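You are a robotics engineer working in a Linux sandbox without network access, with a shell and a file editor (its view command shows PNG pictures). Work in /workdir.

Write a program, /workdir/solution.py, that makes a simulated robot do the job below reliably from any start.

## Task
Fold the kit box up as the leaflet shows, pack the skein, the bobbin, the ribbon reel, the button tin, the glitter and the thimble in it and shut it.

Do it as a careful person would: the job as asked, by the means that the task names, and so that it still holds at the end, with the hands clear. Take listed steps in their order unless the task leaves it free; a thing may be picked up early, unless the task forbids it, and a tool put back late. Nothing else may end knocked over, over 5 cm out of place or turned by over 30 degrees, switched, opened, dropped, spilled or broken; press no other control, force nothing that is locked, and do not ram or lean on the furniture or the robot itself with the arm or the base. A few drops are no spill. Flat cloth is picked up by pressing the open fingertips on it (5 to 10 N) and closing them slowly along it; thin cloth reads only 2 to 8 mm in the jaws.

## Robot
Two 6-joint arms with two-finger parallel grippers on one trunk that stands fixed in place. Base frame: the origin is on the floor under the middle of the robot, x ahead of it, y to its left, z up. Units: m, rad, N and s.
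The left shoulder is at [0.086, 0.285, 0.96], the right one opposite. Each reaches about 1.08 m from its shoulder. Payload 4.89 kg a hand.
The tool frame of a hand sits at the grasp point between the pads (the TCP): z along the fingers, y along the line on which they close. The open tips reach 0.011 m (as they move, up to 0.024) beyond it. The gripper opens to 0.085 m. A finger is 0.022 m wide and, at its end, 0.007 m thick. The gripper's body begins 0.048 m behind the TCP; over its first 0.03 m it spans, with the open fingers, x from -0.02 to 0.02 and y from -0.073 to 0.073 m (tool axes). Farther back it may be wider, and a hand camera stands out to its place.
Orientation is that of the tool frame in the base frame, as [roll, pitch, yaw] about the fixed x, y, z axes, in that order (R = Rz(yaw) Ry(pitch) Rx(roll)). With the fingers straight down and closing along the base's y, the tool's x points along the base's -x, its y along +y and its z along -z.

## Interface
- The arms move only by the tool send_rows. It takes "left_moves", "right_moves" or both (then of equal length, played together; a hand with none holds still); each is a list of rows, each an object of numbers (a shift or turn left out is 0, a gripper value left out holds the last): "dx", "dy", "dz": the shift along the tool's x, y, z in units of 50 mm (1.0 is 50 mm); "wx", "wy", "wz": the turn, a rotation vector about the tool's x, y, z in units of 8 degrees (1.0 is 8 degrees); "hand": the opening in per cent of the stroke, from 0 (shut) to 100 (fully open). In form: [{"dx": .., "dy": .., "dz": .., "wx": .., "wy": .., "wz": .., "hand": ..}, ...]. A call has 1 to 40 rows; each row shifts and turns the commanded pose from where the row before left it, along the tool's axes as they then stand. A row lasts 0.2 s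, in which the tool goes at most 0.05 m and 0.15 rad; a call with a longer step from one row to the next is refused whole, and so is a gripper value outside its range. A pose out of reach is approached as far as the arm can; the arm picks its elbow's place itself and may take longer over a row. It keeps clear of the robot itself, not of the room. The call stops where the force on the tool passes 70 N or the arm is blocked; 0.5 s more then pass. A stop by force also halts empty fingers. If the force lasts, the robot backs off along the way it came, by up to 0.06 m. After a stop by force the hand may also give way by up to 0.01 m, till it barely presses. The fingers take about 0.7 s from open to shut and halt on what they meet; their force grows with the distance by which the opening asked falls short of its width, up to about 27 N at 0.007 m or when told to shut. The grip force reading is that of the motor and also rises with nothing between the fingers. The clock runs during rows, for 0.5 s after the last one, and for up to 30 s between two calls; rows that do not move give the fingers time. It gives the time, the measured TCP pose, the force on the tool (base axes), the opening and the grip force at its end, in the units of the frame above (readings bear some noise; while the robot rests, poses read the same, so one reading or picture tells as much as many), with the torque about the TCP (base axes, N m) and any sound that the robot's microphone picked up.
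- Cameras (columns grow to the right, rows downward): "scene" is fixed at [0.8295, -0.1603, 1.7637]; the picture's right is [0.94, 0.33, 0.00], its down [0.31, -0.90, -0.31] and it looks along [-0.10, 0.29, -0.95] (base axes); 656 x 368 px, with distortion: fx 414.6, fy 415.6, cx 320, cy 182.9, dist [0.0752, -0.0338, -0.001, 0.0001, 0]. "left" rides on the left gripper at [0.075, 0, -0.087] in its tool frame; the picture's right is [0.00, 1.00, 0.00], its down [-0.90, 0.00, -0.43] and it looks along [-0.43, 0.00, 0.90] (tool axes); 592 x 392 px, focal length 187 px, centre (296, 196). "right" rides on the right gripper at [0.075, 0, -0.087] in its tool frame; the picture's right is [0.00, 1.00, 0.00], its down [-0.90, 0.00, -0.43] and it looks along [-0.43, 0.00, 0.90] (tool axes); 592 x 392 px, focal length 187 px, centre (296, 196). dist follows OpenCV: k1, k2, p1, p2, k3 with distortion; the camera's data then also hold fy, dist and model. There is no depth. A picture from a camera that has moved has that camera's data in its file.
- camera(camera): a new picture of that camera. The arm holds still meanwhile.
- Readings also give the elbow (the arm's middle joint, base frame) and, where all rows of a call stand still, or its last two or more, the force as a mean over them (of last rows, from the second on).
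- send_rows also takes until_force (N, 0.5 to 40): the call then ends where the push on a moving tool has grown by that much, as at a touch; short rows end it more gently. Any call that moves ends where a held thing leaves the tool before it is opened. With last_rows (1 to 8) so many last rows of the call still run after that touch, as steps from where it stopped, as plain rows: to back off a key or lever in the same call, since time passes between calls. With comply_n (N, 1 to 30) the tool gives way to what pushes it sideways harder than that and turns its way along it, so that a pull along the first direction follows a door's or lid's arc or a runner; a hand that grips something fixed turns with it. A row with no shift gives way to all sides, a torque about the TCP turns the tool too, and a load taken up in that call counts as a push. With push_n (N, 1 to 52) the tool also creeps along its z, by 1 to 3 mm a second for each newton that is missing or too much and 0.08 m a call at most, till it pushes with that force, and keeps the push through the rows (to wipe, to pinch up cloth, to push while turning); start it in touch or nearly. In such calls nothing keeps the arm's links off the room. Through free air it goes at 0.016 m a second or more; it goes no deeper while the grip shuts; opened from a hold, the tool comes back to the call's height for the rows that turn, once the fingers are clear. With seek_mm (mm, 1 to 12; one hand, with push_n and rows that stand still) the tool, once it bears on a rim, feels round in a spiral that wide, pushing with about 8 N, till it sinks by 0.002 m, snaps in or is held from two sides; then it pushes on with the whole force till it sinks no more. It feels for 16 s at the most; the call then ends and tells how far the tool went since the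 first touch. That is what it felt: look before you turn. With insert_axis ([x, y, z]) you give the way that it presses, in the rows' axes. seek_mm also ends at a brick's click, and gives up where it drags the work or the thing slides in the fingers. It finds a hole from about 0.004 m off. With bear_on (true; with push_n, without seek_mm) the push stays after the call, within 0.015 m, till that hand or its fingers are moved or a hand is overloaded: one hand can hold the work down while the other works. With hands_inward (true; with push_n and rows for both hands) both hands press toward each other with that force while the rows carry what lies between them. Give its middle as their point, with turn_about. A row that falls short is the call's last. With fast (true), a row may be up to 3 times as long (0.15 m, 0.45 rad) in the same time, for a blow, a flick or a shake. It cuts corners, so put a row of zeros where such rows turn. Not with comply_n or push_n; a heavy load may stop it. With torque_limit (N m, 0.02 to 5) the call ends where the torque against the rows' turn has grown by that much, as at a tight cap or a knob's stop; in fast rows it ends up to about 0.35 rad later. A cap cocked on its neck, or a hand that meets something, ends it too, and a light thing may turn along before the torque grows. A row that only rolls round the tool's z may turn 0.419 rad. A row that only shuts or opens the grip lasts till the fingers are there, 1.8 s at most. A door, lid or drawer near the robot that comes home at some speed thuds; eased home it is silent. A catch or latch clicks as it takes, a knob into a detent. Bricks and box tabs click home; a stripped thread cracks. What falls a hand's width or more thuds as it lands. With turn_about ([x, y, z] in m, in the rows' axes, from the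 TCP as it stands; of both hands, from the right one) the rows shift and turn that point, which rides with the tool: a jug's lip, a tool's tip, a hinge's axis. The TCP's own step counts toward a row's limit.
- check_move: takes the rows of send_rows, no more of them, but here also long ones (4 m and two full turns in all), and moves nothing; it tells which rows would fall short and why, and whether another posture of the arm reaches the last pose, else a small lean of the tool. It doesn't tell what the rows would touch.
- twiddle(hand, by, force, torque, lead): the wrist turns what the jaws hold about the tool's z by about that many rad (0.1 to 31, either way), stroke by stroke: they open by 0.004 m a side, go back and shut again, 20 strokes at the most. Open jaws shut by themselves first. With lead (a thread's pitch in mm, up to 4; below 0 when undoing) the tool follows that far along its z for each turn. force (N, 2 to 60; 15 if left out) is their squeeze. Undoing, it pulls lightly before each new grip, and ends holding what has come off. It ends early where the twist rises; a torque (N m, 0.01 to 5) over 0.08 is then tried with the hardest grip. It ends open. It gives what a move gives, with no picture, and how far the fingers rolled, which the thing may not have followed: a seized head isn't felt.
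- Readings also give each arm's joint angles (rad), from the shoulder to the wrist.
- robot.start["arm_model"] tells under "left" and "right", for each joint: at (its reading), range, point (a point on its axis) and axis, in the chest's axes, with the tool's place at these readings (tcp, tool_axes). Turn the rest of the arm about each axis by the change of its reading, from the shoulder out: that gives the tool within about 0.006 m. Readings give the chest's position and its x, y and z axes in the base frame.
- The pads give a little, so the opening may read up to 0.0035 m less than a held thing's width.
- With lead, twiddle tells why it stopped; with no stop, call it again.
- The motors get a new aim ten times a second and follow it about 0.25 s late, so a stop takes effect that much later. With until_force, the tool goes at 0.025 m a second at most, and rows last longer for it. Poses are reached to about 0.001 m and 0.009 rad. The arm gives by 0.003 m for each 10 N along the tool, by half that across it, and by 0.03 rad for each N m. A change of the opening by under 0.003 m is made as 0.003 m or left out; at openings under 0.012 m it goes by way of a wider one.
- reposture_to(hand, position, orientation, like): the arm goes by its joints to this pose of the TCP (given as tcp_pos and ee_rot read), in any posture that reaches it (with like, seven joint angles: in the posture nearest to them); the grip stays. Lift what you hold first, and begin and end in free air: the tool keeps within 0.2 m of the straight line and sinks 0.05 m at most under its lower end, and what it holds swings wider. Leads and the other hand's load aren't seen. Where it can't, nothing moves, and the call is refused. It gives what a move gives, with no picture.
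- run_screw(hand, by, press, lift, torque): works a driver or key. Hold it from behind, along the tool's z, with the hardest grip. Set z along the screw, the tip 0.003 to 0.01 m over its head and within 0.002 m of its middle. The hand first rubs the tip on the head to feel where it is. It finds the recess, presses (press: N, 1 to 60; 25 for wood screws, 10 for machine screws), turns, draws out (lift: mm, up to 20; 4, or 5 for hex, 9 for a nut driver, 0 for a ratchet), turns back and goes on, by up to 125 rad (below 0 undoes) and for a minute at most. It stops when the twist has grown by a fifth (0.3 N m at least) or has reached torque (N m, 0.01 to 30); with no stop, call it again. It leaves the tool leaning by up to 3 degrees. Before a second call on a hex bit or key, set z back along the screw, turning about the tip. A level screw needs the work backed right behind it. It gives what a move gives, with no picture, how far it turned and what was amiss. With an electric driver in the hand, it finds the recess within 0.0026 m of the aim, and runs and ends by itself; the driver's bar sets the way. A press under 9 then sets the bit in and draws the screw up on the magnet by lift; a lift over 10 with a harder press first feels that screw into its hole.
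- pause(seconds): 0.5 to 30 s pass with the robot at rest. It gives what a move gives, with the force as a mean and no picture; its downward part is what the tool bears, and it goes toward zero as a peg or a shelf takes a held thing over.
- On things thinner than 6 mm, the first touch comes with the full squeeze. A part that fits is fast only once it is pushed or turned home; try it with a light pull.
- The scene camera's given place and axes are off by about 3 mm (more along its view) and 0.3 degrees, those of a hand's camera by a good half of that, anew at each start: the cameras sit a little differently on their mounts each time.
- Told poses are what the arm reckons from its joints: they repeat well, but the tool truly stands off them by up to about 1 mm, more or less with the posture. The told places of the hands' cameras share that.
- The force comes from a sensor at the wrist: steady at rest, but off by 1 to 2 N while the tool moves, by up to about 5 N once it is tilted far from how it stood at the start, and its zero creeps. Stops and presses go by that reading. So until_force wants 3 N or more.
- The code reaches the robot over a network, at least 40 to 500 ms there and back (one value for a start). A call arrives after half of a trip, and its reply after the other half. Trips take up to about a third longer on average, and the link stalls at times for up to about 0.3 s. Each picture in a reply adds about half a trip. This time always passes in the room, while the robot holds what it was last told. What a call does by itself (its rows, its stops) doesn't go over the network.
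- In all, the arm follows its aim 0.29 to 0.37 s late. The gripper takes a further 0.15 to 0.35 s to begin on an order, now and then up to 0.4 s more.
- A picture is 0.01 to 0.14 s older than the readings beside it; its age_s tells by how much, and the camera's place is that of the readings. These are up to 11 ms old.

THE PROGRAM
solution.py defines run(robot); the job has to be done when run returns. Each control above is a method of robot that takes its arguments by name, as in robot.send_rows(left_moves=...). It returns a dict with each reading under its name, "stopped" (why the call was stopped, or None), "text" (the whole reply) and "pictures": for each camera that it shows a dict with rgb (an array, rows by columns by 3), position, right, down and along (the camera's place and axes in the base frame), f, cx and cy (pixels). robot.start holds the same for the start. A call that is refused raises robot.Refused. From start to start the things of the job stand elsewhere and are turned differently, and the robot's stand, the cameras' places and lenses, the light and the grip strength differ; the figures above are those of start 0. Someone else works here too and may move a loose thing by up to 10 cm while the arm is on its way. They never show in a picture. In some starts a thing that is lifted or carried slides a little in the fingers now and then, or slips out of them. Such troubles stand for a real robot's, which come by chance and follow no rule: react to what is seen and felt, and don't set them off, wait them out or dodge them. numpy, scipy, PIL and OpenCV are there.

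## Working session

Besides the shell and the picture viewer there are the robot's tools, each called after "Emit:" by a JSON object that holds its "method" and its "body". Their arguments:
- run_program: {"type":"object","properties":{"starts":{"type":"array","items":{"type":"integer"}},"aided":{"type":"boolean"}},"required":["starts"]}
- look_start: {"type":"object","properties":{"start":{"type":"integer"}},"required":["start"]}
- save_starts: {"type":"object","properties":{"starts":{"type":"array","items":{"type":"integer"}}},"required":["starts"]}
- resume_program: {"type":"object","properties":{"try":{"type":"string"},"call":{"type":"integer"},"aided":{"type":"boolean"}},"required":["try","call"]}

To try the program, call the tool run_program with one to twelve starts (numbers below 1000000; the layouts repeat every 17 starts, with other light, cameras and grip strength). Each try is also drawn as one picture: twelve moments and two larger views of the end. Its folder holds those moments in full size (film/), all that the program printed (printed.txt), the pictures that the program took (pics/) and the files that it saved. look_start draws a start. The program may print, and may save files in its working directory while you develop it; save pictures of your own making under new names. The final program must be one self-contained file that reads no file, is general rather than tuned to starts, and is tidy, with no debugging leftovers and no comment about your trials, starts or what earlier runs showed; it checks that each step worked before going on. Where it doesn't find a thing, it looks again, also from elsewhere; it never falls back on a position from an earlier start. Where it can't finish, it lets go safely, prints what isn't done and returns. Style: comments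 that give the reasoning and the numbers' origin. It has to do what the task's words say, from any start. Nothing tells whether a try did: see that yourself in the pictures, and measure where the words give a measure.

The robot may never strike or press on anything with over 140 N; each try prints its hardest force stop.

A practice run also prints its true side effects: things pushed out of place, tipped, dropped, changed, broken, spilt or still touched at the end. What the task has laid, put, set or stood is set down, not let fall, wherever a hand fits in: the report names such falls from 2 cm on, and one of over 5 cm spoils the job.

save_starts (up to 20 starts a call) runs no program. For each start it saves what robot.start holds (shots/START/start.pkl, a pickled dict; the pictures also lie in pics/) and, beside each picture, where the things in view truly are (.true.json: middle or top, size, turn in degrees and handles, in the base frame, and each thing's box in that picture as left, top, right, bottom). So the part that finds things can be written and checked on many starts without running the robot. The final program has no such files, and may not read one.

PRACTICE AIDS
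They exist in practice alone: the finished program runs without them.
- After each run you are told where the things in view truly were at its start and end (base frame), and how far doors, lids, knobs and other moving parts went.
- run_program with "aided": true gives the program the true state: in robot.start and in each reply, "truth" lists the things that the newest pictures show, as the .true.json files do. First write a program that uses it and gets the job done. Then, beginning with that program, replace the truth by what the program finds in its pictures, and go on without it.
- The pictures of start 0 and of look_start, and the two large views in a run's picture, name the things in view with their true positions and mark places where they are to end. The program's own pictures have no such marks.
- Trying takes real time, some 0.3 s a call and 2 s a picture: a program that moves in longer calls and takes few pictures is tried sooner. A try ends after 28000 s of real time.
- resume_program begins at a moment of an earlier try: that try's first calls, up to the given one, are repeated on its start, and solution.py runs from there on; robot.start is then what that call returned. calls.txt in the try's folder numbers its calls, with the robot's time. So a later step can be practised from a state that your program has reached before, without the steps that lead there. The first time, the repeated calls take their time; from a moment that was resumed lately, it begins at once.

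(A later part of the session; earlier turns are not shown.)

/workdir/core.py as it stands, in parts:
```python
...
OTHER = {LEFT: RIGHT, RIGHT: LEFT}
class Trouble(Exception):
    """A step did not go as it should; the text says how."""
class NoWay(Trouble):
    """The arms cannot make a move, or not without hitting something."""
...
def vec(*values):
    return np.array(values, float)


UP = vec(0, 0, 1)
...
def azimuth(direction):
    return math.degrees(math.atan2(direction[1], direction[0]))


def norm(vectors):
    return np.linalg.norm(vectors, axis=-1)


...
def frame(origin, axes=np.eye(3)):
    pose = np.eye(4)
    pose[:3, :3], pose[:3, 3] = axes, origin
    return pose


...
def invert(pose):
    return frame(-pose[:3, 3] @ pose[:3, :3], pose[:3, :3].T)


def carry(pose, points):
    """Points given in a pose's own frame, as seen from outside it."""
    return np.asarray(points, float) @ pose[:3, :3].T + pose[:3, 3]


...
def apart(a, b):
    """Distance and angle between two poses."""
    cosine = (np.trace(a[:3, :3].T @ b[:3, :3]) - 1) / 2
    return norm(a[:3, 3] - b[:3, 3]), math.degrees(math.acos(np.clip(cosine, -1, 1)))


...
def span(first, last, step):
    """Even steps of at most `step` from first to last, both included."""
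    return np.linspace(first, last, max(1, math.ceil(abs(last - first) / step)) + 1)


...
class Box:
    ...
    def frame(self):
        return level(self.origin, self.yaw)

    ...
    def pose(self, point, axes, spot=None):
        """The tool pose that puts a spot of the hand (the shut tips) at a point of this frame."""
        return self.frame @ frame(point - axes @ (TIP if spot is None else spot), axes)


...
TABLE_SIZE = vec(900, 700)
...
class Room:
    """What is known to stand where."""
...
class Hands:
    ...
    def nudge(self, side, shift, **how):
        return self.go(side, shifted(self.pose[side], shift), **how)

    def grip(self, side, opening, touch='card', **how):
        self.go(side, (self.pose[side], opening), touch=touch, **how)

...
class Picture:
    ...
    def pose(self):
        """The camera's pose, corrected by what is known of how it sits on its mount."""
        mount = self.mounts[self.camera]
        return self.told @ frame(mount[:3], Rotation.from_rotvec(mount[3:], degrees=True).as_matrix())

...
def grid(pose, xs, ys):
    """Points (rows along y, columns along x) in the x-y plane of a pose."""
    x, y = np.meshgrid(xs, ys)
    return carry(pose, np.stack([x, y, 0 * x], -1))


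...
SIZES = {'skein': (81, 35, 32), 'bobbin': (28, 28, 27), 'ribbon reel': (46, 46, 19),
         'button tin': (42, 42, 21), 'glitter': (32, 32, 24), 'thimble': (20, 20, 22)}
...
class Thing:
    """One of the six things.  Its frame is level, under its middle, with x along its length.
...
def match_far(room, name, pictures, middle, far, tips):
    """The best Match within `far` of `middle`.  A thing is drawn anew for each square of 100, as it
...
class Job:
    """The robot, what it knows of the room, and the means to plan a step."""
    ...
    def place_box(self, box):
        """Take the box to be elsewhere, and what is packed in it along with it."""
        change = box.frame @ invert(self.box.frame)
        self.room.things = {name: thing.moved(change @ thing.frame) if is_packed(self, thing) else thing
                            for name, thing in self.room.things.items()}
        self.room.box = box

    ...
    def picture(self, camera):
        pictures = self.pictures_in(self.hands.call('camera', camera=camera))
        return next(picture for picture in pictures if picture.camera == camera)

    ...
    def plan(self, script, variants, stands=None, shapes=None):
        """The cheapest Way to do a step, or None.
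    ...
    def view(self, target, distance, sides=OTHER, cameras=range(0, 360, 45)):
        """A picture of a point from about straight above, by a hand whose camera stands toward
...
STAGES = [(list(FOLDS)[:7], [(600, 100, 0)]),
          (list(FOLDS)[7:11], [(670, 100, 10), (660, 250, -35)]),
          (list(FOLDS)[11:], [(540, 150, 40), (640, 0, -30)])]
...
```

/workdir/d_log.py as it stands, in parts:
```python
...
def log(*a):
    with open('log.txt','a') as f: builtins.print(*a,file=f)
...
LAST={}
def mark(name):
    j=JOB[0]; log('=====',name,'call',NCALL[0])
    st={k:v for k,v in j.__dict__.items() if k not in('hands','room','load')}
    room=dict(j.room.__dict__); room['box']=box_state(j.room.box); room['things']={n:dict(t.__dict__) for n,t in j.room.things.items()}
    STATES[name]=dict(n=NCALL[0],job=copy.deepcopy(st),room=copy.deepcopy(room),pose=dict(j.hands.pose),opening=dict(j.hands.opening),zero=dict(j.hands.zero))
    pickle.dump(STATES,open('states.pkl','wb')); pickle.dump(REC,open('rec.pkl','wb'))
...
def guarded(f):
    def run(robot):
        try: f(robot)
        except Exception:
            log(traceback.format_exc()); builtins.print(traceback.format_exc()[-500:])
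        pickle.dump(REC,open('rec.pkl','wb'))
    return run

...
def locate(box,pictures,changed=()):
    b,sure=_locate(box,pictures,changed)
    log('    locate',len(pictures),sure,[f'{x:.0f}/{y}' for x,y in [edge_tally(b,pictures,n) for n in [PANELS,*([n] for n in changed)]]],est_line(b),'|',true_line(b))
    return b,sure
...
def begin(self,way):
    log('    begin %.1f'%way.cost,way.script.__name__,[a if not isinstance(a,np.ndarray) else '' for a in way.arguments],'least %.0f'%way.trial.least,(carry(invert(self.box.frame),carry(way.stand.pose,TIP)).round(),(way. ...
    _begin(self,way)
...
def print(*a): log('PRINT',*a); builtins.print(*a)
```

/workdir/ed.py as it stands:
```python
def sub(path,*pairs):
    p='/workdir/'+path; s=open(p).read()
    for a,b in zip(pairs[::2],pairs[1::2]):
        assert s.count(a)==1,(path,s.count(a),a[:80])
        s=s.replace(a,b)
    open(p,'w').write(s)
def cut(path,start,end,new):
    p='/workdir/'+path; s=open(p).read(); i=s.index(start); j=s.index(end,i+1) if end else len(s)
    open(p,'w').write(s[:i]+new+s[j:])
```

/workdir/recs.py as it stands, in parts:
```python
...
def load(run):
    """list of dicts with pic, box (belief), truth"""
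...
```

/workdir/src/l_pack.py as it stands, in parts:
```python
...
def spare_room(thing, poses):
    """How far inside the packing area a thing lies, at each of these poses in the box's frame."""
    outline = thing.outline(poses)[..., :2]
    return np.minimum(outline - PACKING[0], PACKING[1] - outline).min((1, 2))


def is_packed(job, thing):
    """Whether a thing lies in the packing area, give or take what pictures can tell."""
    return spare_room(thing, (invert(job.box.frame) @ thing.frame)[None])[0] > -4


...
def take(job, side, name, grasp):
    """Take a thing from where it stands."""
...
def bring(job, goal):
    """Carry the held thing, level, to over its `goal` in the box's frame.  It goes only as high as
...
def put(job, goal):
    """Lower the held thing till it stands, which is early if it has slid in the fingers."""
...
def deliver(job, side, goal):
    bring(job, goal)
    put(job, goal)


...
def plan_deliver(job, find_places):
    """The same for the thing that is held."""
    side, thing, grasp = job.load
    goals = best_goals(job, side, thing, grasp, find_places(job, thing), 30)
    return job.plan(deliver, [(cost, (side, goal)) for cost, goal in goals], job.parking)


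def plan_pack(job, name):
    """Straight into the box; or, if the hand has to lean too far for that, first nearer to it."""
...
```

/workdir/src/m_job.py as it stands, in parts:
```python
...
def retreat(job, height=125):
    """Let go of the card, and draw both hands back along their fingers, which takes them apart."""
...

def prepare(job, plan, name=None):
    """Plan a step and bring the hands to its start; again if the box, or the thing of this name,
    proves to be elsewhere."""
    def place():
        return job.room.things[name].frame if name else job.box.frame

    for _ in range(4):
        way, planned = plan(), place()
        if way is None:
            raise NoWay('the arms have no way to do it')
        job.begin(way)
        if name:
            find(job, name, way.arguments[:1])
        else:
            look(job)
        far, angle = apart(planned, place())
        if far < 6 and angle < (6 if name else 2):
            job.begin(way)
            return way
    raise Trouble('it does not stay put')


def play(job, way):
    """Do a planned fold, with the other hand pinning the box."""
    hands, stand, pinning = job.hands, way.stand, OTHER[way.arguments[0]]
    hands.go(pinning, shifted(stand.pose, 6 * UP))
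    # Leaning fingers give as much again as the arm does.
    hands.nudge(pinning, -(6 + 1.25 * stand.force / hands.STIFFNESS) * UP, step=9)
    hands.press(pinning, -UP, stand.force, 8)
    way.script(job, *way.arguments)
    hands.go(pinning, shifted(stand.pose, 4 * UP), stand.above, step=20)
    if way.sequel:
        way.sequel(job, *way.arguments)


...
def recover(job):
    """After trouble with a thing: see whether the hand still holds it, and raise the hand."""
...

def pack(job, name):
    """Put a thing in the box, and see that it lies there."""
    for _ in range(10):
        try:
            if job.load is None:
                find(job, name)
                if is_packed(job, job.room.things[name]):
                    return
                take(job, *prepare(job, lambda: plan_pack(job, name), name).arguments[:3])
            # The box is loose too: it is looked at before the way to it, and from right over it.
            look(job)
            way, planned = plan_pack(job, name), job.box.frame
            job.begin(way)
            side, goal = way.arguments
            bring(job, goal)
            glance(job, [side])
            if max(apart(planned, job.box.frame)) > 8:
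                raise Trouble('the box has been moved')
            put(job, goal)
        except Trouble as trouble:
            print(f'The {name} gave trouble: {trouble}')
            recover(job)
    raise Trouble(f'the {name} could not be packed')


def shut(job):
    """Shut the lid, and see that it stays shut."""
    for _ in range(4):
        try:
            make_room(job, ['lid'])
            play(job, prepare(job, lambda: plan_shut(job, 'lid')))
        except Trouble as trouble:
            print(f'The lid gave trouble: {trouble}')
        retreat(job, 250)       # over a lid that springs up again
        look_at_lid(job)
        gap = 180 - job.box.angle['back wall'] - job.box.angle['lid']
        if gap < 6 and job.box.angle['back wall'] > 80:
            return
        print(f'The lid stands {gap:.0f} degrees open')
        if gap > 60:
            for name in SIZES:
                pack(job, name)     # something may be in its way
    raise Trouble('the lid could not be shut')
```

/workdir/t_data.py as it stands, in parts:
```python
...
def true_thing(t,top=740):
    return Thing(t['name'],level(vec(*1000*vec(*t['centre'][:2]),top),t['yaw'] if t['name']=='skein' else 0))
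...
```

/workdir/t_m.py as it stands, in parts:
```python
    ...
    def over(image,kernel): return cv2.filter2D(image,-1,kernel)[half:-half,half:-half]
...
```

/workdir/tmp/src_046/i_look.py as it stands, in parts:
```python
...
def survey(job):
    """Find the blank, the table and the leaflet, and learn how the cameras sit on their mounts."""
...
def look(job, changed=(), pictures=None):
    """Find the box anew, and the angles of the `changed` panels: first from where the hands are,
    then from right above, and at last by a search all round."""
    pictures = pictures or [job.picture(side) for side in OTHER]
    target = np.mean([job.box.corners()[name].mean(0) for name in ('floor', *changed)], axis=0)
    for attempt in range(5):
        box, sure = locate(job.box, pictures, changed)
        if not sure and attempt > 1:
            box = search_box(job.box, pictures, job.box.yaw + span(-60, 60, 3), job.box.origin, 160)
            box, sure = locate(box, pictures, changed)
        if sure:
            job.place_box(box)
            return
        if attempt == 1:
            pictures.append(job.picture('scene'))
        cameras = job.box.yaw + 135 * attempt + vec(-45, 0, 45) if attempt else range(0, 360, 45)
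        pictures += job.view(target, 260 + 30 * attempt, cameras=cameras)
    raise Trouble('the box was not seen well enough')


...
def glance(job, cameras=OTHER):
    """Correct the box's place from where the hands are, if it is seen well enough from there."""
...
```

```bash
cd /workdir && for r in runs/04[45]*; do echo $r; grep -n "TRUE\|PRINT" $r/log.txt | awk '{ $1=""; print }' | cut -c1-110 | sed 's/inbox.*yaw/yaw/' | awk '{k=$2; c[k]++; if (c[k]>1) print}' | head -14; done 2>/dev/null | head -90
```

```text
runs/044_start0
 The flap is 52 degrees short
 TRUE skein [1078. 238. 755.] yaw -85.0 tilt 6
 TRUE skein [864. 249. 773.] yaw -55.0 tilt 6
 TRUE skein [861. 288. 756.] yaw -46.0 tilt 180
 TRUE skein [666. 156. 813.] yaw -80.0 tilt 180
 TRUE skein [675. 185. 777.] yaw -92.0 tilt 128
 TRUE skein [675. 185. 776.] yaw -93.0 tilt 130
 TRUE skein [665. 159. 838.] yaw -81.0 tilt 130
 The skein gave trouble: a move was stopped: stopped in row 2 (left hand): the held thing left the tool; the c
 TRUE skein [668. 168. 759.] yaw -86.0 tilt 180
 TRUE bobbin [712. 171. 819.] yaw 64.0 tilt 0
 TRUE bobbin [713. 169. 756.] yaw 64.0 tilt 0
 TRUE ribbon reel [674. 73. 815.] yaw 32.0 tilt 0
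 TRUE ribbon reel [676. 72. 752.] yaw 32.0 tilt 0
runs/044_start13
 The skein gave trouble: the right jaws read 19 mm, not 19.2 to 57.0
 TRUE skein [1061. -369. 831.] yaw 163.0 tilt 0
 The skein gave trouble: the right jaws read 19 mm, not 19.2 to 85
 TRUE skein [ 548. -152. 832.] yaw -130.0 tilt 0
 The skein gave trouble: the right jaws read 19 mm, not 19.2 to 85
 The skein gave trouble: the right jaws read 19 mm, not 19.2 to 85
 The skein gave trouble: the right jaws read 19 mm, not 19.2 to 85
 The skein gave trouble: the right jaws read 19 mm, not 19.2 to 85
 The skein gave trouble: the right jaws read 19 mm, not 19.2 to 85
 The skein gave trouble: the right jaws read 19 mm, not 19.2 to 85
 The skein gave trouble: the right jaws read 19 mm, not 19.2 to 85
 The skein gave trouble: the right jaws read 19 mm, not 19.2 to 85
runs/044_start4
 TRUE skein [1033. 341. 756.] yaw 77.0 tilt 5
 TRUE skein [626. 259. 803.] yaw 88.0 tilt 4
 TRUE skein [624. 276. 759.] yaw 93.0 tilt 0
 TRUE skein [618. 260. 820.] yaw 89.0 tilt 0
 TRUE skein [619. 287. 774.] yaw 87.0 tilt 39
 TRUE skein [622. 259. 840.] yaw 89.0 tilt 39
 TRUE skein [623. 287. 774.] yaw 88.0 tilt 40
 TRUE skein [623. 260. 841.] yaw 89.0 tilt 40
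 TRUE skein [619. 280. 759.] yaw 92.0 tilt 0
 TRUE skein [623. 260. 821.] yaw 90.0 tilt 1
 TRUE skein [625. 277. 759.] yaw 88.0 tilt 0
 TRUE skein [625. 260. 820.] yaw 89.0 tilt 0
 TRUE skein [625. 284. 770.] yaw 90.0 tilt 30
 TRUE skein [625. 284. 770.] yaw 90.0 tilt 28
runs/044_start9
 The flap is 52 degrees short
 The flap gave trouble: a move was stopped: stopped in row 6 (left hand): the force on the tool passed its lim
 The flap is 52 degrees short
 TRUE skein [671. 158. 820.] yaw -90.0 tilt 0
 TRUE skein [681. 149. 759.] yaw -81.0 tilt 0
 TRUE bobbin [720. 162. 823.] yaw 178.0 tilt 0
 TRUE bobbin [720. 161. 756.] yaw 178.0 tilt 0
 TRUE ribbon reel [668. 75. 796.] yaw 64.0 tilt 0
 TRUE ribbon reel [668. 74. 752.] yaw 64.0 tilt 0
 TRUE button tin [720. 97. 820.] yaw 93.0 tilt 0
 TRUE button tin [719. 97. 753.] yaw 93.0 tilt 0
 TRUE glitter [623. 120. 791.] yaw 11.0 tilt 0
 TRUE glitter [625. 119. 755.] yaw 10.0 tilt 0
 TRUE thimble [1046. 107. 751.] yaw -93.0 tilt 1
runs/045_start1
 TRUE skein [978. 419. 756.] yaw -134.0 tilt 1
 TRUE skein [689. 282. 818.] yaw -120.0 tilt 1
 TRUE skein [690. 279. 759.] yaw -120.0 tilt 0
 The bobbin gave trouble: the left jaws read 0 mm, not 10 to 50.0
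 TRUE bobbin [945. 230. 753.] yaw 40.0 tilt 0
 TRUE bobbin [733. 263. 823.] yaw 130.0 tilt 0
 TRUE bobbin [735. 261. 756.] yaw 130.0 tilt 0
 TRUE ribbon reel [645. 212. 785.] yaw 7.0 tilt 0
 TRUE ribbon reel [644. 211. 752.] yaw 8.0 tilt 0
 TRUE button tin [699. 204. 808.] yaw -51.0 tilt 0
 TRUE button tin [700. 203. 753.] yaw -51.0 tilt 0
 TRUE glitter [629. 273. 798.] yaw 25.0 tilt 0
 TRUE glitter [631. 270. 755.] yaw 25.0 tilt 0
 TRUE thimble [829. 341. 751.] yaw -146.0 tilt 1
runs/045_start16
 The front wall gave trouble: stopped in row 2 (left hand): the force on the tool passed its limit at 72 N (th
 The front wall is 41 degrees short
 The front wall gave trouble: stopped in row 9 (left hand): the force on the tool passed its limit at 74 N (th
runs/045_start7
 TRUE skein [ 976. -300. 756.] yaw -117.0 tilt 4
 TRUE skein [ 638. -179. 799.] yaw -120.0 tilt 4
 TRUE skein [ 640. -178. 759.] yaw -120.0 tilt 0
 TRUE bobbin [ 683. -200. 824.] yaw 148.0 tilt 0
 TRUE bobbin [ 683. -198. 756.] yaw 148.0 tilt 0
 TRUE ribbon reel [ 593. -250. 807.] yaw -101.0 tilt 0
 TRUE ribbon reel [ 594. -249. 752.] yaw -100.0 tilt 0
 TRUE button tin [ 648. -257. 821.] yaw 54.0 tilt 0
 TRUE button tin [ 649. -256. 753.] yaw 54.0 tilt 0
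 TRUE glitter [ 578. -190. 798.] yaw -112.0 tilt 1
 TRUE glitter [ 580. -191. 755.] yaw -112.0 tilt 0
 TRUE thimble [ 605. -149. 797.] yaw 147.0 tilt 0
```

```bash
cd /workdir && grep -n "TRUE bobbin" runs/045_start1/log.txt | cut -c1-120; n=$(grep -n "bobbin gave" runs/045_start1/log.txt | cut -d: -f1); sed -n "$((n-16)),$((n+8))p" runs/045_start1/log.txt | grep -v "  off " | cut -c1-170
```

```text
6:    TRUE bobbin [1035.  231.  753.] inbox [472.9 -96.8  13.4] yaw 42.0 tilt 0
424:    TRUE bobbin [945. 230. 753.] inbox [245.8 116.   13.9] yaw 40.0 tilt 0
439:    TRUE bobbin [733. 263. 823.] inbox [47.5 36.9 83.9] yaw 130.0 tilt 0
450:    TRUE bobbin [735. 261. 756.] inbox [48.1 37.3 16.9] yaw 130.0 tilt 0
590:    TRUE bobbin [555. 360. 756.] inbox [49.2 34.7 16.9] yaw -151.0 tilt 0
633:    TRUE bobbin [567. 376. 756.] inbox [65.9 35.4 16.9] yaw -149.0 tilt 0
    TRUE skein [690. 279. 759.] inbox [-0.  32.5 19.9] yaw -120.0 tilt 0
255   pic left true@[-0.2  2.5] -0.4 tilt0 rs=90 rfe=90 rbe=92 lbe=93 fw=90 wt=85 iw=94 bw=36
===== skein call 255
    begin 2.2 look_from ['left', ''] least 80 
256 t537 L[282.2 101.2 106.5] F[-0. -0.  1.] w85  
257   pic left true@[-0.2  2.5] -0.4 tilt0 rs=90 rfe=90 ls=89 lfe=90 lbe=93 fw=90 wt=85 iw=94
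    begin 2.5 fetch ['left', 'bobbin', '', ''] least 26 
258 t542 L[298.8 167.7  76.1] F[-0.  0. -0.] w54  
259   pic left true@[-0.2  2.5] -0.4 tilt0 rs=90 rfe=90 ls=89 lfe=90 lbe=93 fw=90 wt=85 iw=94
    begin 2.5 fetch ['left', 'bobbin', '', ''] least 26 
260 t544 L[312.  164.   46.3] F[ 0. -0.  0.] w54  
261 t546 L[329.4 159.3   7.5] F[ 0. -0.  0.] w54  
262 t548 L[329.4 159.2   7.8] F[ 0. -0.  0.] w0  
PRINT The bobbin gave trouble: the left jaws read 0 mm, not 10 to 50.0
263 t550   
264 t552 L[329.1 159.2  73.8] F[1. 0. 0.] w0  
    begin 2.1 look_from ['left', ''] least 80 
265 t556 L[282.6 100.6 106.8] F[ 1. -0.  0.] w85  
    TRUE bobbin [945. 230. 753.] inbox [245.8 116.   13.9] yaw 40.0 tilt 0
266   pic left true@[-0.2  2.5] -0.4 tilt0 rs=90 rfe=90 ls=89 lfe=90 lbe=93 fw=90 wt=85 iw=94
    begin 0.5 fetch ['left', 'bobbin', '', ''] least 34 
```

```bash
cd /workdir && export OMP_NUM_THREADS=1 OPENBLAS_NUM_THREADS=1 && cat > e.py <<'E'
from ed import *
sub('src/i_look.py','''    raise Trouble('the box was not seen well enough')
''','''    # A panel that shows too little of itself is taken to stand where it fits best, if all else fits.
    box, sure = locate(box, pictures)
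    if not sure:
        raise Trouble('the box was not seen well enough')
    job.place_box(box)
''')
open('src/i_look.py','a').write('''def find(job, name, pictures=()):
    """Find a thing anew: in these pictures, then from above its place and from other sides, and at
    last from all over the table.  In good views it has a likeness of 0.5 to 0.9, and other things,
    edges and shadows have under 0.4."""
    room, pictures, last = job.room, list(pictures), job.room.things[name]
    spots = grid(room.table, span(120, 780, 220), span(110, 550, 220)).reshape(-1, 3)
    spots = [last.middle()] * 3 + sorted(spots, key=lambda spot: norm(spot - last.middle()))
    for attempt, spot in enumerate(spots):
        if attempt or not pictures:
            cameras = 135 * attempt + vec(-45, 0, 45) if attempt > 1 else range(0, 360, 45)
            pictures = pictures[-2:] + job.view(spot, 260, cameras=cameras)
        match = match_near(room, last, pictures)
        if match.likeness < 0.5:
            # It may have been moved by 100, or have slipped from the fingers and tipped over.
            match = max(match, match_far(room, name, pictures, spot, 150, (0, 90, 180)),
                        key=lambda match: match.likeness + 0.1 * (match.thing.tip == last.tip))
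        if match.likeness > 0.42:
            room.things[name] = match.thing
            return
    raise Trouble(f'the {name} was not found')


def find_all(job, pictures):
    """Find the six things.  The blank takes up the near half of the table, and has been seen."""
    room = job.room
    for spot in grid(room.table, (560, 780), (110, 300)).reshape(-1, 3):
        pictures += job.view(spot, 300)
    middle = carry(room.table, (*TABLE_SIZE / 2, 0))
    for name in SIZES:
        room.things[name] = match_far(room, name, pictures, middle, 550, [0]).thing
        find(job, name, pictures)


def check_things(job, pictures, wanted=()):
    """Find anew the `wanted` things, and any whose place these pictures show to be bare."""
    for name in list(job.room.things):
        match = match_near(job.room, job.room.things[name], pictures)
        if name in wanted or match.views > 0.9 and match.likeness < 0.15:
            find(job, name, pictures)


''')
sub('src/l_pack.py','''def is_packed(job, thing):
    """Whether a thing lies in the packing area, give or take what pictures can tell."""
    return spare_room(thing, (invert(job.box.frame) @ thing.frame)[None])[0] > -4''','''def is_packed(job, thing, slack=4):
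    """Whether a thing lies in the packing area, give or take what pictures can tell."""
    return spare_room(thing, (invert(job.box.frame) @ thing.frame)[None])[0] > -slack''')
cut('src/m_job.py','def prepare','def play','''def prepare(job, plan, *wanted):
    """Plan a step and bring the hands to its start; again if anything proves to be elsewhere.  The
    step is about the `wanted` thing, or else about the box."""
    def places():
        return [job.box.frame, *(job.room.things[name].frame for name in SIZES)]

    for _ in range(5):
        way, planned = plan(), places()
        if way is None:
            raise NoWay('the arms have no way to do it')
        job.begin(way)
        pictures = [job.picture(side) for side in (way.arguments[:1] if wanted else OTHER)]
        if not wanted:
            look(job, pictures=pictures)
        check_things(job, pictures, wanted)
        far, angles = np.transpose(list(map(apart, planned, places())))
        if far.max() < 6 and angles[0] < 2 and angles.max() < 7:
            job.begin(way)
            return way
    raise Trouble('things do not stay put')


''')
cut('src/m_job.py','def pack(','def shut(','''def pack(job, name):
    """Put a thing in the box, unless it is there, and see that it lies there."""
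    for _ in range(10):
        if job.load is None and is_packed(job, job.room.things[name]):
            return
        try:
            if job.load is None:
                take(job, *prepare(job, lambda: plan_pack(job, name), name).arguments[:3])
            # The box is loose too: it is looked at before the way to it, and from right over it.
            look(job)
            way, planned = plan_pack(job, name), job.box.frame
            job.begin(way)
            side, goal = way.arguments
            bring(job, goal)
            glance(job, [side])
            if max(apart(planned, job.box.frame)) > 8:
                raise Trouble('the box has been moved')
            put(job, goal)
        except Trouble as trouble:
            print(f'The {name} gave trouble: {trouble}')
            recover(job)
        if job.load is None:
            find(job, name)
    # Against a wall no finger fits beside it, but it is in the box all the same.
    if job.load or not is_packed(job, job.room.things[name], 20):
        raise Trouble(f'the {name} could not be packed')


def count_contents(job):
    """See all six in the box at once, and pack again what is not."""
    for _ in range(3):
        pictures = [picture for camera in (0, 180) for picture in job.view(
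            job.box.origin, 250, cameras=job.box.yaw + camera + span(-60, 60, 30))]
        look(job, pictures=pictures)
        check_things(job, pictures, SIZES)
        strays = [name for name in SIZES if not is_packed(job, job.room.things[name], 20)]
        if not strays:
            return
        for name in strays:
            pack(job, name)
    raise Trouble('things do not stay in the box')


''')
cut('src/m_job.py','        if gap > 60:',None,'''        if gap > 60:
            count_contents(job)
            for name in SIZES:
                pack(job, name)     # something may be in its way
    raise Trouble('the lid could not be shut')


def let_go(job):
    """Set down what a hand holds, on the table if it can or else right there, and lift the hands."""
    try:
        way = job.load and plan_deliver(job, places_on_table)
        if way:
            job.begin(way)
            deliver(job, *way.arguments)
        elif job.load:
            side, thing, grasp = job.load
            height = (job.hands.pose[side] @ invert(grasp))[2, 3] - job.room.top
            job.hands.nudge(side, -height * UP, step=5, until_force=4)
            job.hands.grip(side, thing.width + 8)
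    except Trouble as trouble:
        print(f'Could not set it down: {trouble}')
    retreat(job, 200)


def steps():
    """The job in order: what each step is for, and its function and arguments."""
    yield 'find the blank and the six things', lambda job: find_all(job, survey(job)), ()
    # The blank can be slid only by a side that stands, and has to be done with before the lid.
    first, *walls = STAGES[0][0]
    for names in ([first], walls, STAGES[1][0]):
        if names != [first]:
            yield f'make room for the {names[0]}', make_room, [names]
        for name in names:
            yield f'fold the {name}', fold, [name]
    for name in SIZES:
        yield f'pack the {name}', pack, [name]
    yield 'count the contents', count_contents, ()
    yield 'shut the lid', shut, ()


def run(robot):
    job, to_do = Job(robot), list(steps())
    try:
        while to_do:
            _, step, arguments = to_do[0]
            step(job, *arguments)
            del to_do[0]
        print('The box is folded, packed and shut.')
    except Exception as trouble:    # whatever it is, the hands have to end clear
        print(f'Stopped: {trouble}.  Not done: ' + ', '.join(purpose for purpose, *_ in to_do) + '.')
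        let_go(job)
''')
E
python e.py; cat > d_run.py <<'E'


_steps=steps
def steps():
    for purpose,step,args in _steps():
        def wrapped(job,*a,step=step,purpose=purpose):
            JOB[0]=job
            try: step(job,*a)
            except Exception:
                log(traceback.format_exc()); raise
            mark(purpose)
        yield purpose,wrapped,args
_find=find
def find(job,name,pictures=()):
    _find(job,name,pictures); t=job.room.things[name]; s=''
    if name in LAST: s=' err %.0f'%norm(t.frame[:2,3]-1000*vec(*LAST[name]['centre'][:2]))
    log('    found',name,t.frame[:2,3],'tip',t.tip,'yaw %.0f'%azimuth(t.frame[:3,0]),'inbox',carry(invert(job.box.frame),t.frame[:3,3])[:2],s)
_near=match_near
def match_near(room,thing,pictures):
    m=_near(room,thing,pictures)
    if m.views>0.5: log('      near',thing.name,thing.tip,'%.2f/%.1f'%m[1:],len(pictures))
    return m
run=guarded(run)
E
python build.py d_log.py d_run.py; cat > t_gone.py <<'E'
from t_data import *
import sys
for run in sys.argv[1:]:
    st=pickle.load(open(glob.glob(f'runs/{run}*')[0]+'/states.pkl','rb'))['items']; room=Room(); room.__dict__.update(st['room']); S=[]; bad=[]
    for i,e in enumerate(load(run)):
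        if e['n']<st['n'] or e['pic'].camera=='scene': continue
        room.box=e['box']; room.things={n:Thing(n,true_thing(t).frame) for n,t in e['truth'].items() if n in SIZES and t['centre'][2]<0.762 and t['tilt']<10}
        for n,t in room.things.items():
            m=match_near(room,t,[e['pic']])
            if m.views>0.9:
                S.append(m.likeness)
                if m.likeness<0.3: bad.append((i,n,round(float(m.likeness),2)))
    print(run,len(S),np.percentile(S,[5,50]),bad,flush=True)
E
(python t_gone.py 044_start0 044_start9 045_start16 > tmp/o1 2>&1 & python t_gone.py 045_start1 045_start7 045_start8 > tmp/o2 2>&1; wait); cat tmp/o1 tmp/o2
```

```text
044_start0 70 [0.41 0.79] [(91, 'button tin', 0.22), (91, 'thimble', 0.08)]
044_start9 88 [0.55 0.76] [(91, 'button tin', 0.29)]
045_start16 28 [0.6  0.69] []
045_start1 128 [0.57 0.79] [(60, 'thimble', 0.27)]
045_start7 70 [0.56 0.79] []
045_start8 6 [0.58 0.74] []
```

Emit:
{"method": "run_program", "body": {"starts": [2,3,5,6], "aided": true}}

```text
start 2: the program ran to its end; ended at 801 s after 444 calls; force stops 3, the hardest at 70 N; side effects: none; picture: runs/054_start2/film.png
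truly, at the start (base frame, m): kit box middle [0.621, 0.357, 0.741], turned 99.0 degrees; skein middle [0.895, 0.447, 0.756], turned 60.0 degrees; kit box inside top [0.62, 0.356, 0.743], turned 99.0 degrees; bobbin middle [0.984, 0.354, 0.753], turned -179.0 degrees; ribbon reel middle [1.022, 0.235, 0.749], turned 56.0 degrees; button tin middle [0.899, 0.319, 0.75], turned 69.0 degrees; glitter middle [0.912, 0.226, 0.752], turned -30.0 degrees; thimble middle [0.857, 0.192, 0.751], turned -17.0 degrees; kit box right back ear middle [0.492, 0.455, 0.741], turned to 0.0 degrees (shut 90.0, open 0.0); kit box back wall middle [0.51, 0.339, 0.741], turned to -0.0 degrees (shut 90.0, open 0.0); kit box right lid wing middle [0.385, 0.427, 0.741], turned to 0.0 degrees (shut 90.0, open 0.0); kit box lid middle [0.405, 0.322, 0.741], turned to 0.0 degrees (shut 90.0, open 0.0); kit box right side middle [0.603, 0.472, 0.741], turned to 0.0 degrees (shut 90.0, open 0.0); kit box left back ear middle [0.529, 0.224, 0.741], turned to 0.0 degrees (shut 90.0, open 0.0); kit box left lid wing middle [0.418, 0.216, 0.741], turned to 0.0 degrees (shut 90.0, open 0.0); kit box lid flap middle [0.304, 0.306, 0.741], turned to 0.0 degrees (shut 90.0, open 0.0)
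truly, at the end (base frame, m): kit box inside top [0.494, 0.302, 0.743], turned 131.0 degrees; kit box wall top middle [0.558, 0.358, 0.793], turned to 80.4 degrees (shut 90.0, open 0.0); kit box lid middle [0.49, 0.298, 0.79], turned to 93.7 degrees (shut 90.0, open 0.0); kit box inner wall middle [0.555, 0.356, 0.769], turned to 98.7 degrees (shut 90.0, open 0.0); kit box front wall middle [0.561, 0.361, 0.767], turned to 89.5 degrees (shut 90.0, open 0.0); kit box right side middle [0.435, 0.372, 0.767], turned to 89.6 degrees (shut 90.0, open 0.0); kit box left lid wing middle [0.55, 0.235, 0.771], turned to 89.6 degrees (shut 90.0, open 0.0); kit box left side middle [0.556, 0.234, 0.767], turned to 89.6 degrees (shut 90.0, open 0.0); kit box back wall middle [0.43, 0.245, 0.767], turned to 87.7 degrees (shut 90.0, open 0.0); leaflet middle [0.616, 0.684, 0.873], turned 1.0 degrees
truly, parts that move: kit box right back ear turns from 90 (shut) to 0 (open) degrees: 0 at the start, -74.8 to 161.5 on the way, 90.3 at the end; kit box back wall turns from 90 (shut) to 0 (open) degrees: -0 at the start, -0.2 to 90.5 on the way, 87.7 at the end; kit box right lid wing turns from 90 (shut) to 0 (open) degrees: 0 at the start, 0 to 159.2 on the way, 92.3 at the end; kit box lid turns from 90 (shut) to 0 (open) degrees: 0 at the start, -0.1 to 93.7 on the way, 93.7 at the end; kit box right side turns from 90 (shut) to 0 (open) degrees: 0 at the start, 0 to 159.8 on the way, 89.6 at the end; kit box left back ear turns from 90 (shut) to 0 (open) degrees: 0 at the start, -73.3 to 160.7 on the way, 90.2 at the end; kit box left lid wing turns from 90 (shut) to 0 (open) degrees: 0 at the start, -1.7 to 156.9 on the way, 89.6 at the end; kit box lid flap turns from 90 (shut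) to 0 (open) degrees: 0 at the start, 0 to 124.2 on the way, 86.1 at the end
The left wing gave trouble: stopped in row 2 (left hand): the force on the tool passed its limit at 70 N (the readings are from after the stop)
The left wing is 84 degrees short
The left wing gave trouble: stopped in row 2 (left hand): the force on the tool passed its limit at 70 N (the readings are from after the stop)
The left wing is 85 degrees short
The left wing gave trouble: stopped in row 2 (left hand): the force on the tool passed its limit at 70 N (the readings are from after the stop)
The left wing is 84 degrees short
The box is folded, packed and shut.

start 3: the program ran to its end; ended at 834 s after 430 calls; force stops 0; side effects: none; picture: runs/054_start3/film.png
truly, at the start (base frame, m): kit box middle [0.58, 0.221, 0.741], turned 103.0 degrees; skein middle [0.855, 0.314, 0.756], turned 132.0 degrees; kit box inside top [0.578, 0.221, 0.743], turned 103.0 degrees; bobbin middle [1.046, 0.244, 0.753], turned 83.0 degrees; ribbon reel middle [0.992, 0.099, 0.749], turned -137.0 degrees; button tin middle [0.914, 0.121, 0.75], turned 79.0 degrees; glitter middle [0.992, 0.306, 0.752], turned 99.0 degrees; thimble middle [0.935, 0.322, 0.751], turned -94.0 degrees; leaflet middle [0.575, 0.493, 0.873], turned 1.0 degrees; kit box left back ear middle [0.497, 0.082, 0.741], turned to 0.0 degrees (shut 90.0, open 0.0); kit box left side middle [0.606, 0.107, 0.741], turned to 0.0 degrees (shut 90.0, open 0.0); kit box right front ear middle [0.664, 0.36, 0.741], turned to -0.0 degrees (shut 90.0, open 0.0); kit box right side middle [0.554, 0.335, 0.741], turned to 0.0 degrees (shut 90.0, open 0.0); kit box left lid wing middle [0.387, 0.068, 0.741],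 turned to 0.0 degrees (shut 90.0, open 0.0); kit box right back ear middle [0.445, 0.311, 0.741], turned to 0.0 degrees (shut 90.0, open 0.0); kit box left front ear middle [0.716, 0.132, 0.741], turned to -0.0 degrees (shut 90.0, open 0.0)
truly, at the end (base frame, m): kit box inside top [0.59, 0.093, 0.743], turned 86.0 degrees; kit box wall top middle [0.675, 0.087, 0.792], turned to 91.9 degrees (shut 90.0, open 0.0); kit box lid middle [0.585, 0.094, 0.792], turned to 92.6 degrees (shut 90.0, open 0.0); kit box lid flap middle [0.667, 0.088, 0.771], turned to 87.1 degrees (shut 90.0, open 0.0); kit box inner wall middle [0.671, 0.087, 0.767], turned to 87.3 degrees (shut 90.0, open 0.0); kit box front wall middle [0.678, 0.087, 0.767], turned to 89.4 degrees (shut 90.0, open 0.0); kit box right lid wing middle [0.594, 0.179, 0.772], turned to 93.0 degrees (shut 90.0, open 0.0); kit box right side middle [0.598, 0.184, 0.767], turned to 90.1 degrees (shut 90.0, open 0.0); kit box left lid wing middle [0.582, 0.006, 0.772], turned to 89.2 degrees (shut 90.0, open 0.0); kit box left side middle [0.585, 0.002, 0.767], turned to 90.0 degrees (shut 90.0, open 0.0); kit box back wall middle [0.504, 0.099, 0.767], turned to 87.7 degrees (shut 90.0, open 0.0); leaflet middle [0.575, 0.493, 0.873], turned 1.0 degrees
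truly, parts that move: kit box left back ear turns from 90 (shut) to 0 (open) degrees: 0 at the start, -73.3 to 161 on the way, 91 at the end; kit box left side turns from 90 (shut) to 0 (open) degrees: 0 at the start, 0 to 159.3 on the way, 90 at the end; kit box right front ear turns from 90 (shut) to 0 (open) degrees: -0 at the start, -74.4 to 160.2 on the way, 89.6 at the end; kit box right side turns from 90 (shut) to 0 (open) degrees: 0 at the start, 0 to 159.7 on the way, 90.1 at the end; kit box left lid wing turns from 90 (shut) to 0 (open) degrees: 0 at the start, -0.1 to 157.4 on the way, 89.2 at the end; kit box right back ear turns from 90 (shut) to 0 (open) degrees: 0 at the start, -74.4 to 160.6 on the way, 91.2 at the end; kit box left front ear turns from 90 (shut) to 0 (open) degrees: -0 at the start, -73.3 to 160.2 on the way, 89.6 at the end; kit box back wall turns from 90 (shut) to 0 (open) degrees: -0 at the start, -0.1 to 90.5 on the way, 87.7 at the end
The front wall gave trouble: the right hand came to rest 48 mm high, not 50 to 58
The front wall is 28 degrees short
The flap is 52 degrees short
The ribbon reel gave trouble: stopped in row 15 (left hand): the held thing left the tool
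The box is folded, packed and shut.

start 5: the program ran to its end; ended at 1021 s after 438 calls; force stops 0; side effects: none; picture: runs/054_start5/film.png
truly, at the start (base frame, m): kit box middle [0.651, -0.152, 0.741], turned 53.0 degrees; skein middle [0.952, -0.276, 0.756], turned -167.0 degrees; kit box inside top [0.649, -0.151, 0.743], turned 53.0 degrees; bobbin middle [0.868, -0.49, 0.753], turned 145.0 degrees; ribbon reel middle [0.824, -0.382, 0.749], turned -2.0 degrees; button tin middle [0.912, -0.537, 0.75], turned -153.0 degrees; glitter middle [0.934, -0.405, 0.752], turned -156.0 degrees; thimble middle [0.804, -0.539, 0.751], turned 51.0 degrees; kit box right back ear middle [0.632, 0.009, 0.741], turned to 0.0 degrees (shut 90.0, open 0.0); kit box right side middle [0.721, -0.058, 0.741], turned to 0.0 degrees (shut 90.0, open 0.0); kit box right lid wing middle [0.537, 0.067, 0.741], turned to 0.0 degrees (shut 90.0, open 0.0); kit box back wall middle [0.561, -0.085, 0.741], turned to -0.0 degrees (shut 90.0, open 0.0); leaflet middle [0.895, 0.031, 0.873], turned -51.0 degrees; kit box lid middle [0.476, -0.02, 0.741], turned to 0.0 degrees (shut 90.0, open 0.0); kit box right front ear middle [0.811, -0.126, 0.741], turned to -0.0 degrees (shut 90.0, open 0.0); kit box left back ear middle [0.491, -0.178, 0.741], turned to 0.0 degrees (shut 90.0, open 0.0)
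truly, at the end (base frame, m): kit box middle [0.567, -0.077, 0.741], turned 71.0 degrees; kit box inside top [0.565, -0.077, 0.743], turned 71.0 degrees; kit box wall top middle [0.646, -0.105, 0.792], turned to 92.1 degrees (shut 90.0, open 0.0); kit box lid middle [0.56, -0.075, 0.792], turned to 92.3 degrees (shut 90.0, open 0.0); kit box inner wall middle [0.642, -0.104, 0.767], turned to 87.1 degrees (shut 90.0, open 0.0); kit box front wall middle [0.649, -0.106, 0.767], turned to 89.5 degrees (shut 90.0, open 0.0); kit box right lid wing middle [0.592, 0.005, 0.773], turned to 93.5 degrees (shut 90.0, open 0.0); kit box right side middle [0.597, 0.009, 0.767], turned to 90.2 degrees (shut 90.0, open 0.0); kit box left lid wing middle [0.534, -0.158, 0.773], turned to 90.2 degrees (shut 90.0, open 0.0); kit box left side middle [0.536, -0.163, 0.767], turned to 90.2 degrees (shut 90.0, open 0.0); kit box back wall middle [0.484, -0.048, 0.767], turned to 87.7 degrees (shut 90.0, open 0.0); leaflet middle [0.895, 0.031, 0.873], turned -51.0 degrees
truly, parts that move: kit box right back ear turns from 90 (shut) to 0 (open) degrees: 0 at the start, -72.9 to 160.1 on the way, 91.1 at the end; kit box right side turns from 90 (shut) to 0 (open) degrees: 0 at the start, 0 to 159.2 on the way, 90.2 at the end; kit box right lid wing turns from 90 (shut) to 0 (open) degrees: 0 at the start, 0 to 160.1 on the way, 93.5 at the end; kit box back wall turns from 90 (shut) to 0 (open) degrees: -0 at the start, -0.1 to 90.6 on the way, 87.7 at the end; kit box lid turns from 90 (shut) to 0 (open) degrees: 0 at the start, -0.4 to 92.4 on the way, 92.3 at the end; kit box right front ear turns from 90 (shut) to 0 (open) degrees: -0 at the start, -72.9 to 162.1 on the way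, 89.6 at the end; kit box left back ear turns from 90 (shut) to 0 (open) degrees: 0 at the start, -75.2 to 161.4 on the way, 91 at the end; kit box left front ear turns from 90 (shut) to 0 (open) degrees: -0 at the start, -75.2 to 160.1 on the way, 89.6 at the end
The front wall gave trouble: the left hand came to rest 49 mm high, not 50 to 58
The front wall is 28 degrees short
The front wall gave trouble: the left hand came to rest 49 mm high, not 50 to 58
The front wall is 27 degrees short
The skein gave trouble: the box has been moved
The button tin gave trouble: the right jaws read 0 mm, not 10 to 64.0
The box is folded, packed and shut.

start 6: the program ran to its end; ended at 497 s after 254 calls; force stops 4, the hardest at 70 N; side effects: none; picture: runs/054_start6/film.png
truly, at the start (base frame, m): kit box middle [0.659, 0.279, 0.741], turned 79.0 degrees; skein middle [0.941, 0.251, 0.756], turned 96.0 degrees; kit box inside top [0.657, 0.28, 0.743], turned 79.0 degrees; bobbin middle [1.038, 0.133, 0.753], turned -95.0 degrees; ribbon reel middle [0.964, 0.362, 0.749], turned -119.0 degrees; button tin middle [0.842, 0.073, 0.75], turned 8.0 degrees; glitter middle [0.968, 0.151, 0.752], turned -113.0 degrees; thimble middle [0.864, 0.171, 0.751], turned 88.0 degrees; leaflet middle [0.718, 0.532, 0.873], turned -4.0 degrees; kit box right back ear middle [0.572, 0.416, 0.741], turned to 0.0 degrees (shut 90.0, open 0.0); kit box right side middle [0.681, 0.394, 0.741], turned to 0.0 degrees (shut 90.0, open 0.0); kit box right lid wing middle [0.461, 0.427, 0.741], turned to 0.0 degrees (shut 90.0, open 0.0); kit box back wall middle [0.549, 0.301, 0.741], turned to -0.0 degrees (shut 90.0, open 0.0); kit box left side middle [0.637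, 0.164, 0.741], turned to 0.0 degrees (shut 90.0, open 0.0); kit box left front ear middle [0.747, 0.143, 0.741], turned to -0.0 degrees (shut 90.0, open 0.0); kit box lid middle [0.444, 0.321, 0.741], turned to 0.0 degrees (shut 90.0, open 0.0)
truly, at the end (base frame, m): kit box middle [0.584, 0.147, 0.741], turned 87.0 degrees; skein middle [0.941, 0.251, 0.756], turned 96.0 degrees; kit box inside top [0.582, 0.147, 0.743], turned 87.0 degrees; ribbon reel middle [0.964, 0.362, 0.749], turned -119.0 degrees; button tin middle [0.842, 0.073, 0.75], turned 8.0 degrees; thimble middle [0.864, 0.171, 0.751], turned 88.0 degrees; kit box left lid wing middle [0.357, 0.073, 0.761], turned to 91.0 degrees (shut 90.0, open 0.0); kit box right lid wing middle [0.367, 0.266, 0.742], turned to 0.5 degrees (shut 90.0, open 0.0); kit box lid middle [0.365, 0.159, 0.741], turned to 0.0 degrees (shut 90.0, open 0.0); kit box right back ear middle [0.505, 0.214, 0.767], turned to 91.9 degrees (shut 90.0, open 0.0); kit box left back ear middle [0.498, 0.089, 0.767], turned to 91.8 degrees (shut 90.0, open 0.0); kit box lid flap middle [0.263, 0.164, 0.742], turned to 0.2 degrees (shut 90.0, open 0.0); kit box back wall middle [0.472, 0.153, 0.741], turned to -0.0 degrees (shut 90.0, open 0.0); kit box right side middle [0.589, 0.238, 0.767], turned to 90.3 degrees (shut 90.0, open 0.0); kit box left side middle [0.579, 0.056, 0.767], turned to 90.2 degrees (shut 90.0, open 0.0); kit box wall top middle [0.667, 0.142, 0.792], turned to 91.3 degrees (shut 90.0, open 0.0)
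truly, parts that move: kit box right back ear turns from 90 (shut) to 0 (open) degrees: 0 at the start, -73.8 to 161.4 on the way, 91.9 at the end; kit box right side turns from 90 (shut) to 0 (open) degrees: 0 at the start, 0 to 159.5 on the way, 90.3 at the end; kit box right lid wing turns from 90 (shut) to 0 (open) degrees: 0 at the start, 0 to 0.6 on the way, 0.5 at the end; kit box back wall turns from 90 (shut) to 0 (open) degrees: -0 at the start, -0.1 to 0.2 on the way, -0 at the end; kit box left side turns from 90 (shut) to 0 (open) degrees: 0 at the start, 0 to 159.2 on the way, 90.2 at the end; kit box left front ear turns from 90 (shut) to 0 (open) degrees: -0 at the start, -73 to 159.8 on the way, 89.6 at the end; kit box lid turns from 90 (shut) to 0 (open) degrees: 0 at the start, 0 to 0.6 on the way, 0 at the end; kit box front wall turns from 90 (shut) to 0 (open) degrees: -0 at the start, -0 to 90.6 on the way, 89.4 at the end
The front wall gave trouble: the right hand came to rest 49 mm high, not 50 to 58
The front wall is 27 degrees short
The left wing gave trouble: stopped in row 2 (left hand): the force on the tool passed its limit at 70 N (the readings are from after the stop)
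The left wing is 83 degrees short
The left wing gave trouble: stopped in row 2 (left hand): the force on the tool passed its limit at 70 N (the readings are from after the stop)
The left wing is 83 degrees short
The left wing gave trouble: stopped in row 2 (left hand): the force on the tool passed its limit at 70 N (the readings are from after the stop)
The left wing is 83 degrees short
The left wing gave trouble: stopped in row 2 (left hand): the force on the tool passed its limit at 70 N (the readings are from after the stop)
The left wing is 83 degrees short
Stopped: the left wing could not be folded.  Not done: fold the left wing, fold the flap, fold the back wall, pack the skein, pack the bobbin, pack the ribbon reel, pack the button tin, pack the glitter, pack the thimble, count the contents, shut the lid.
```

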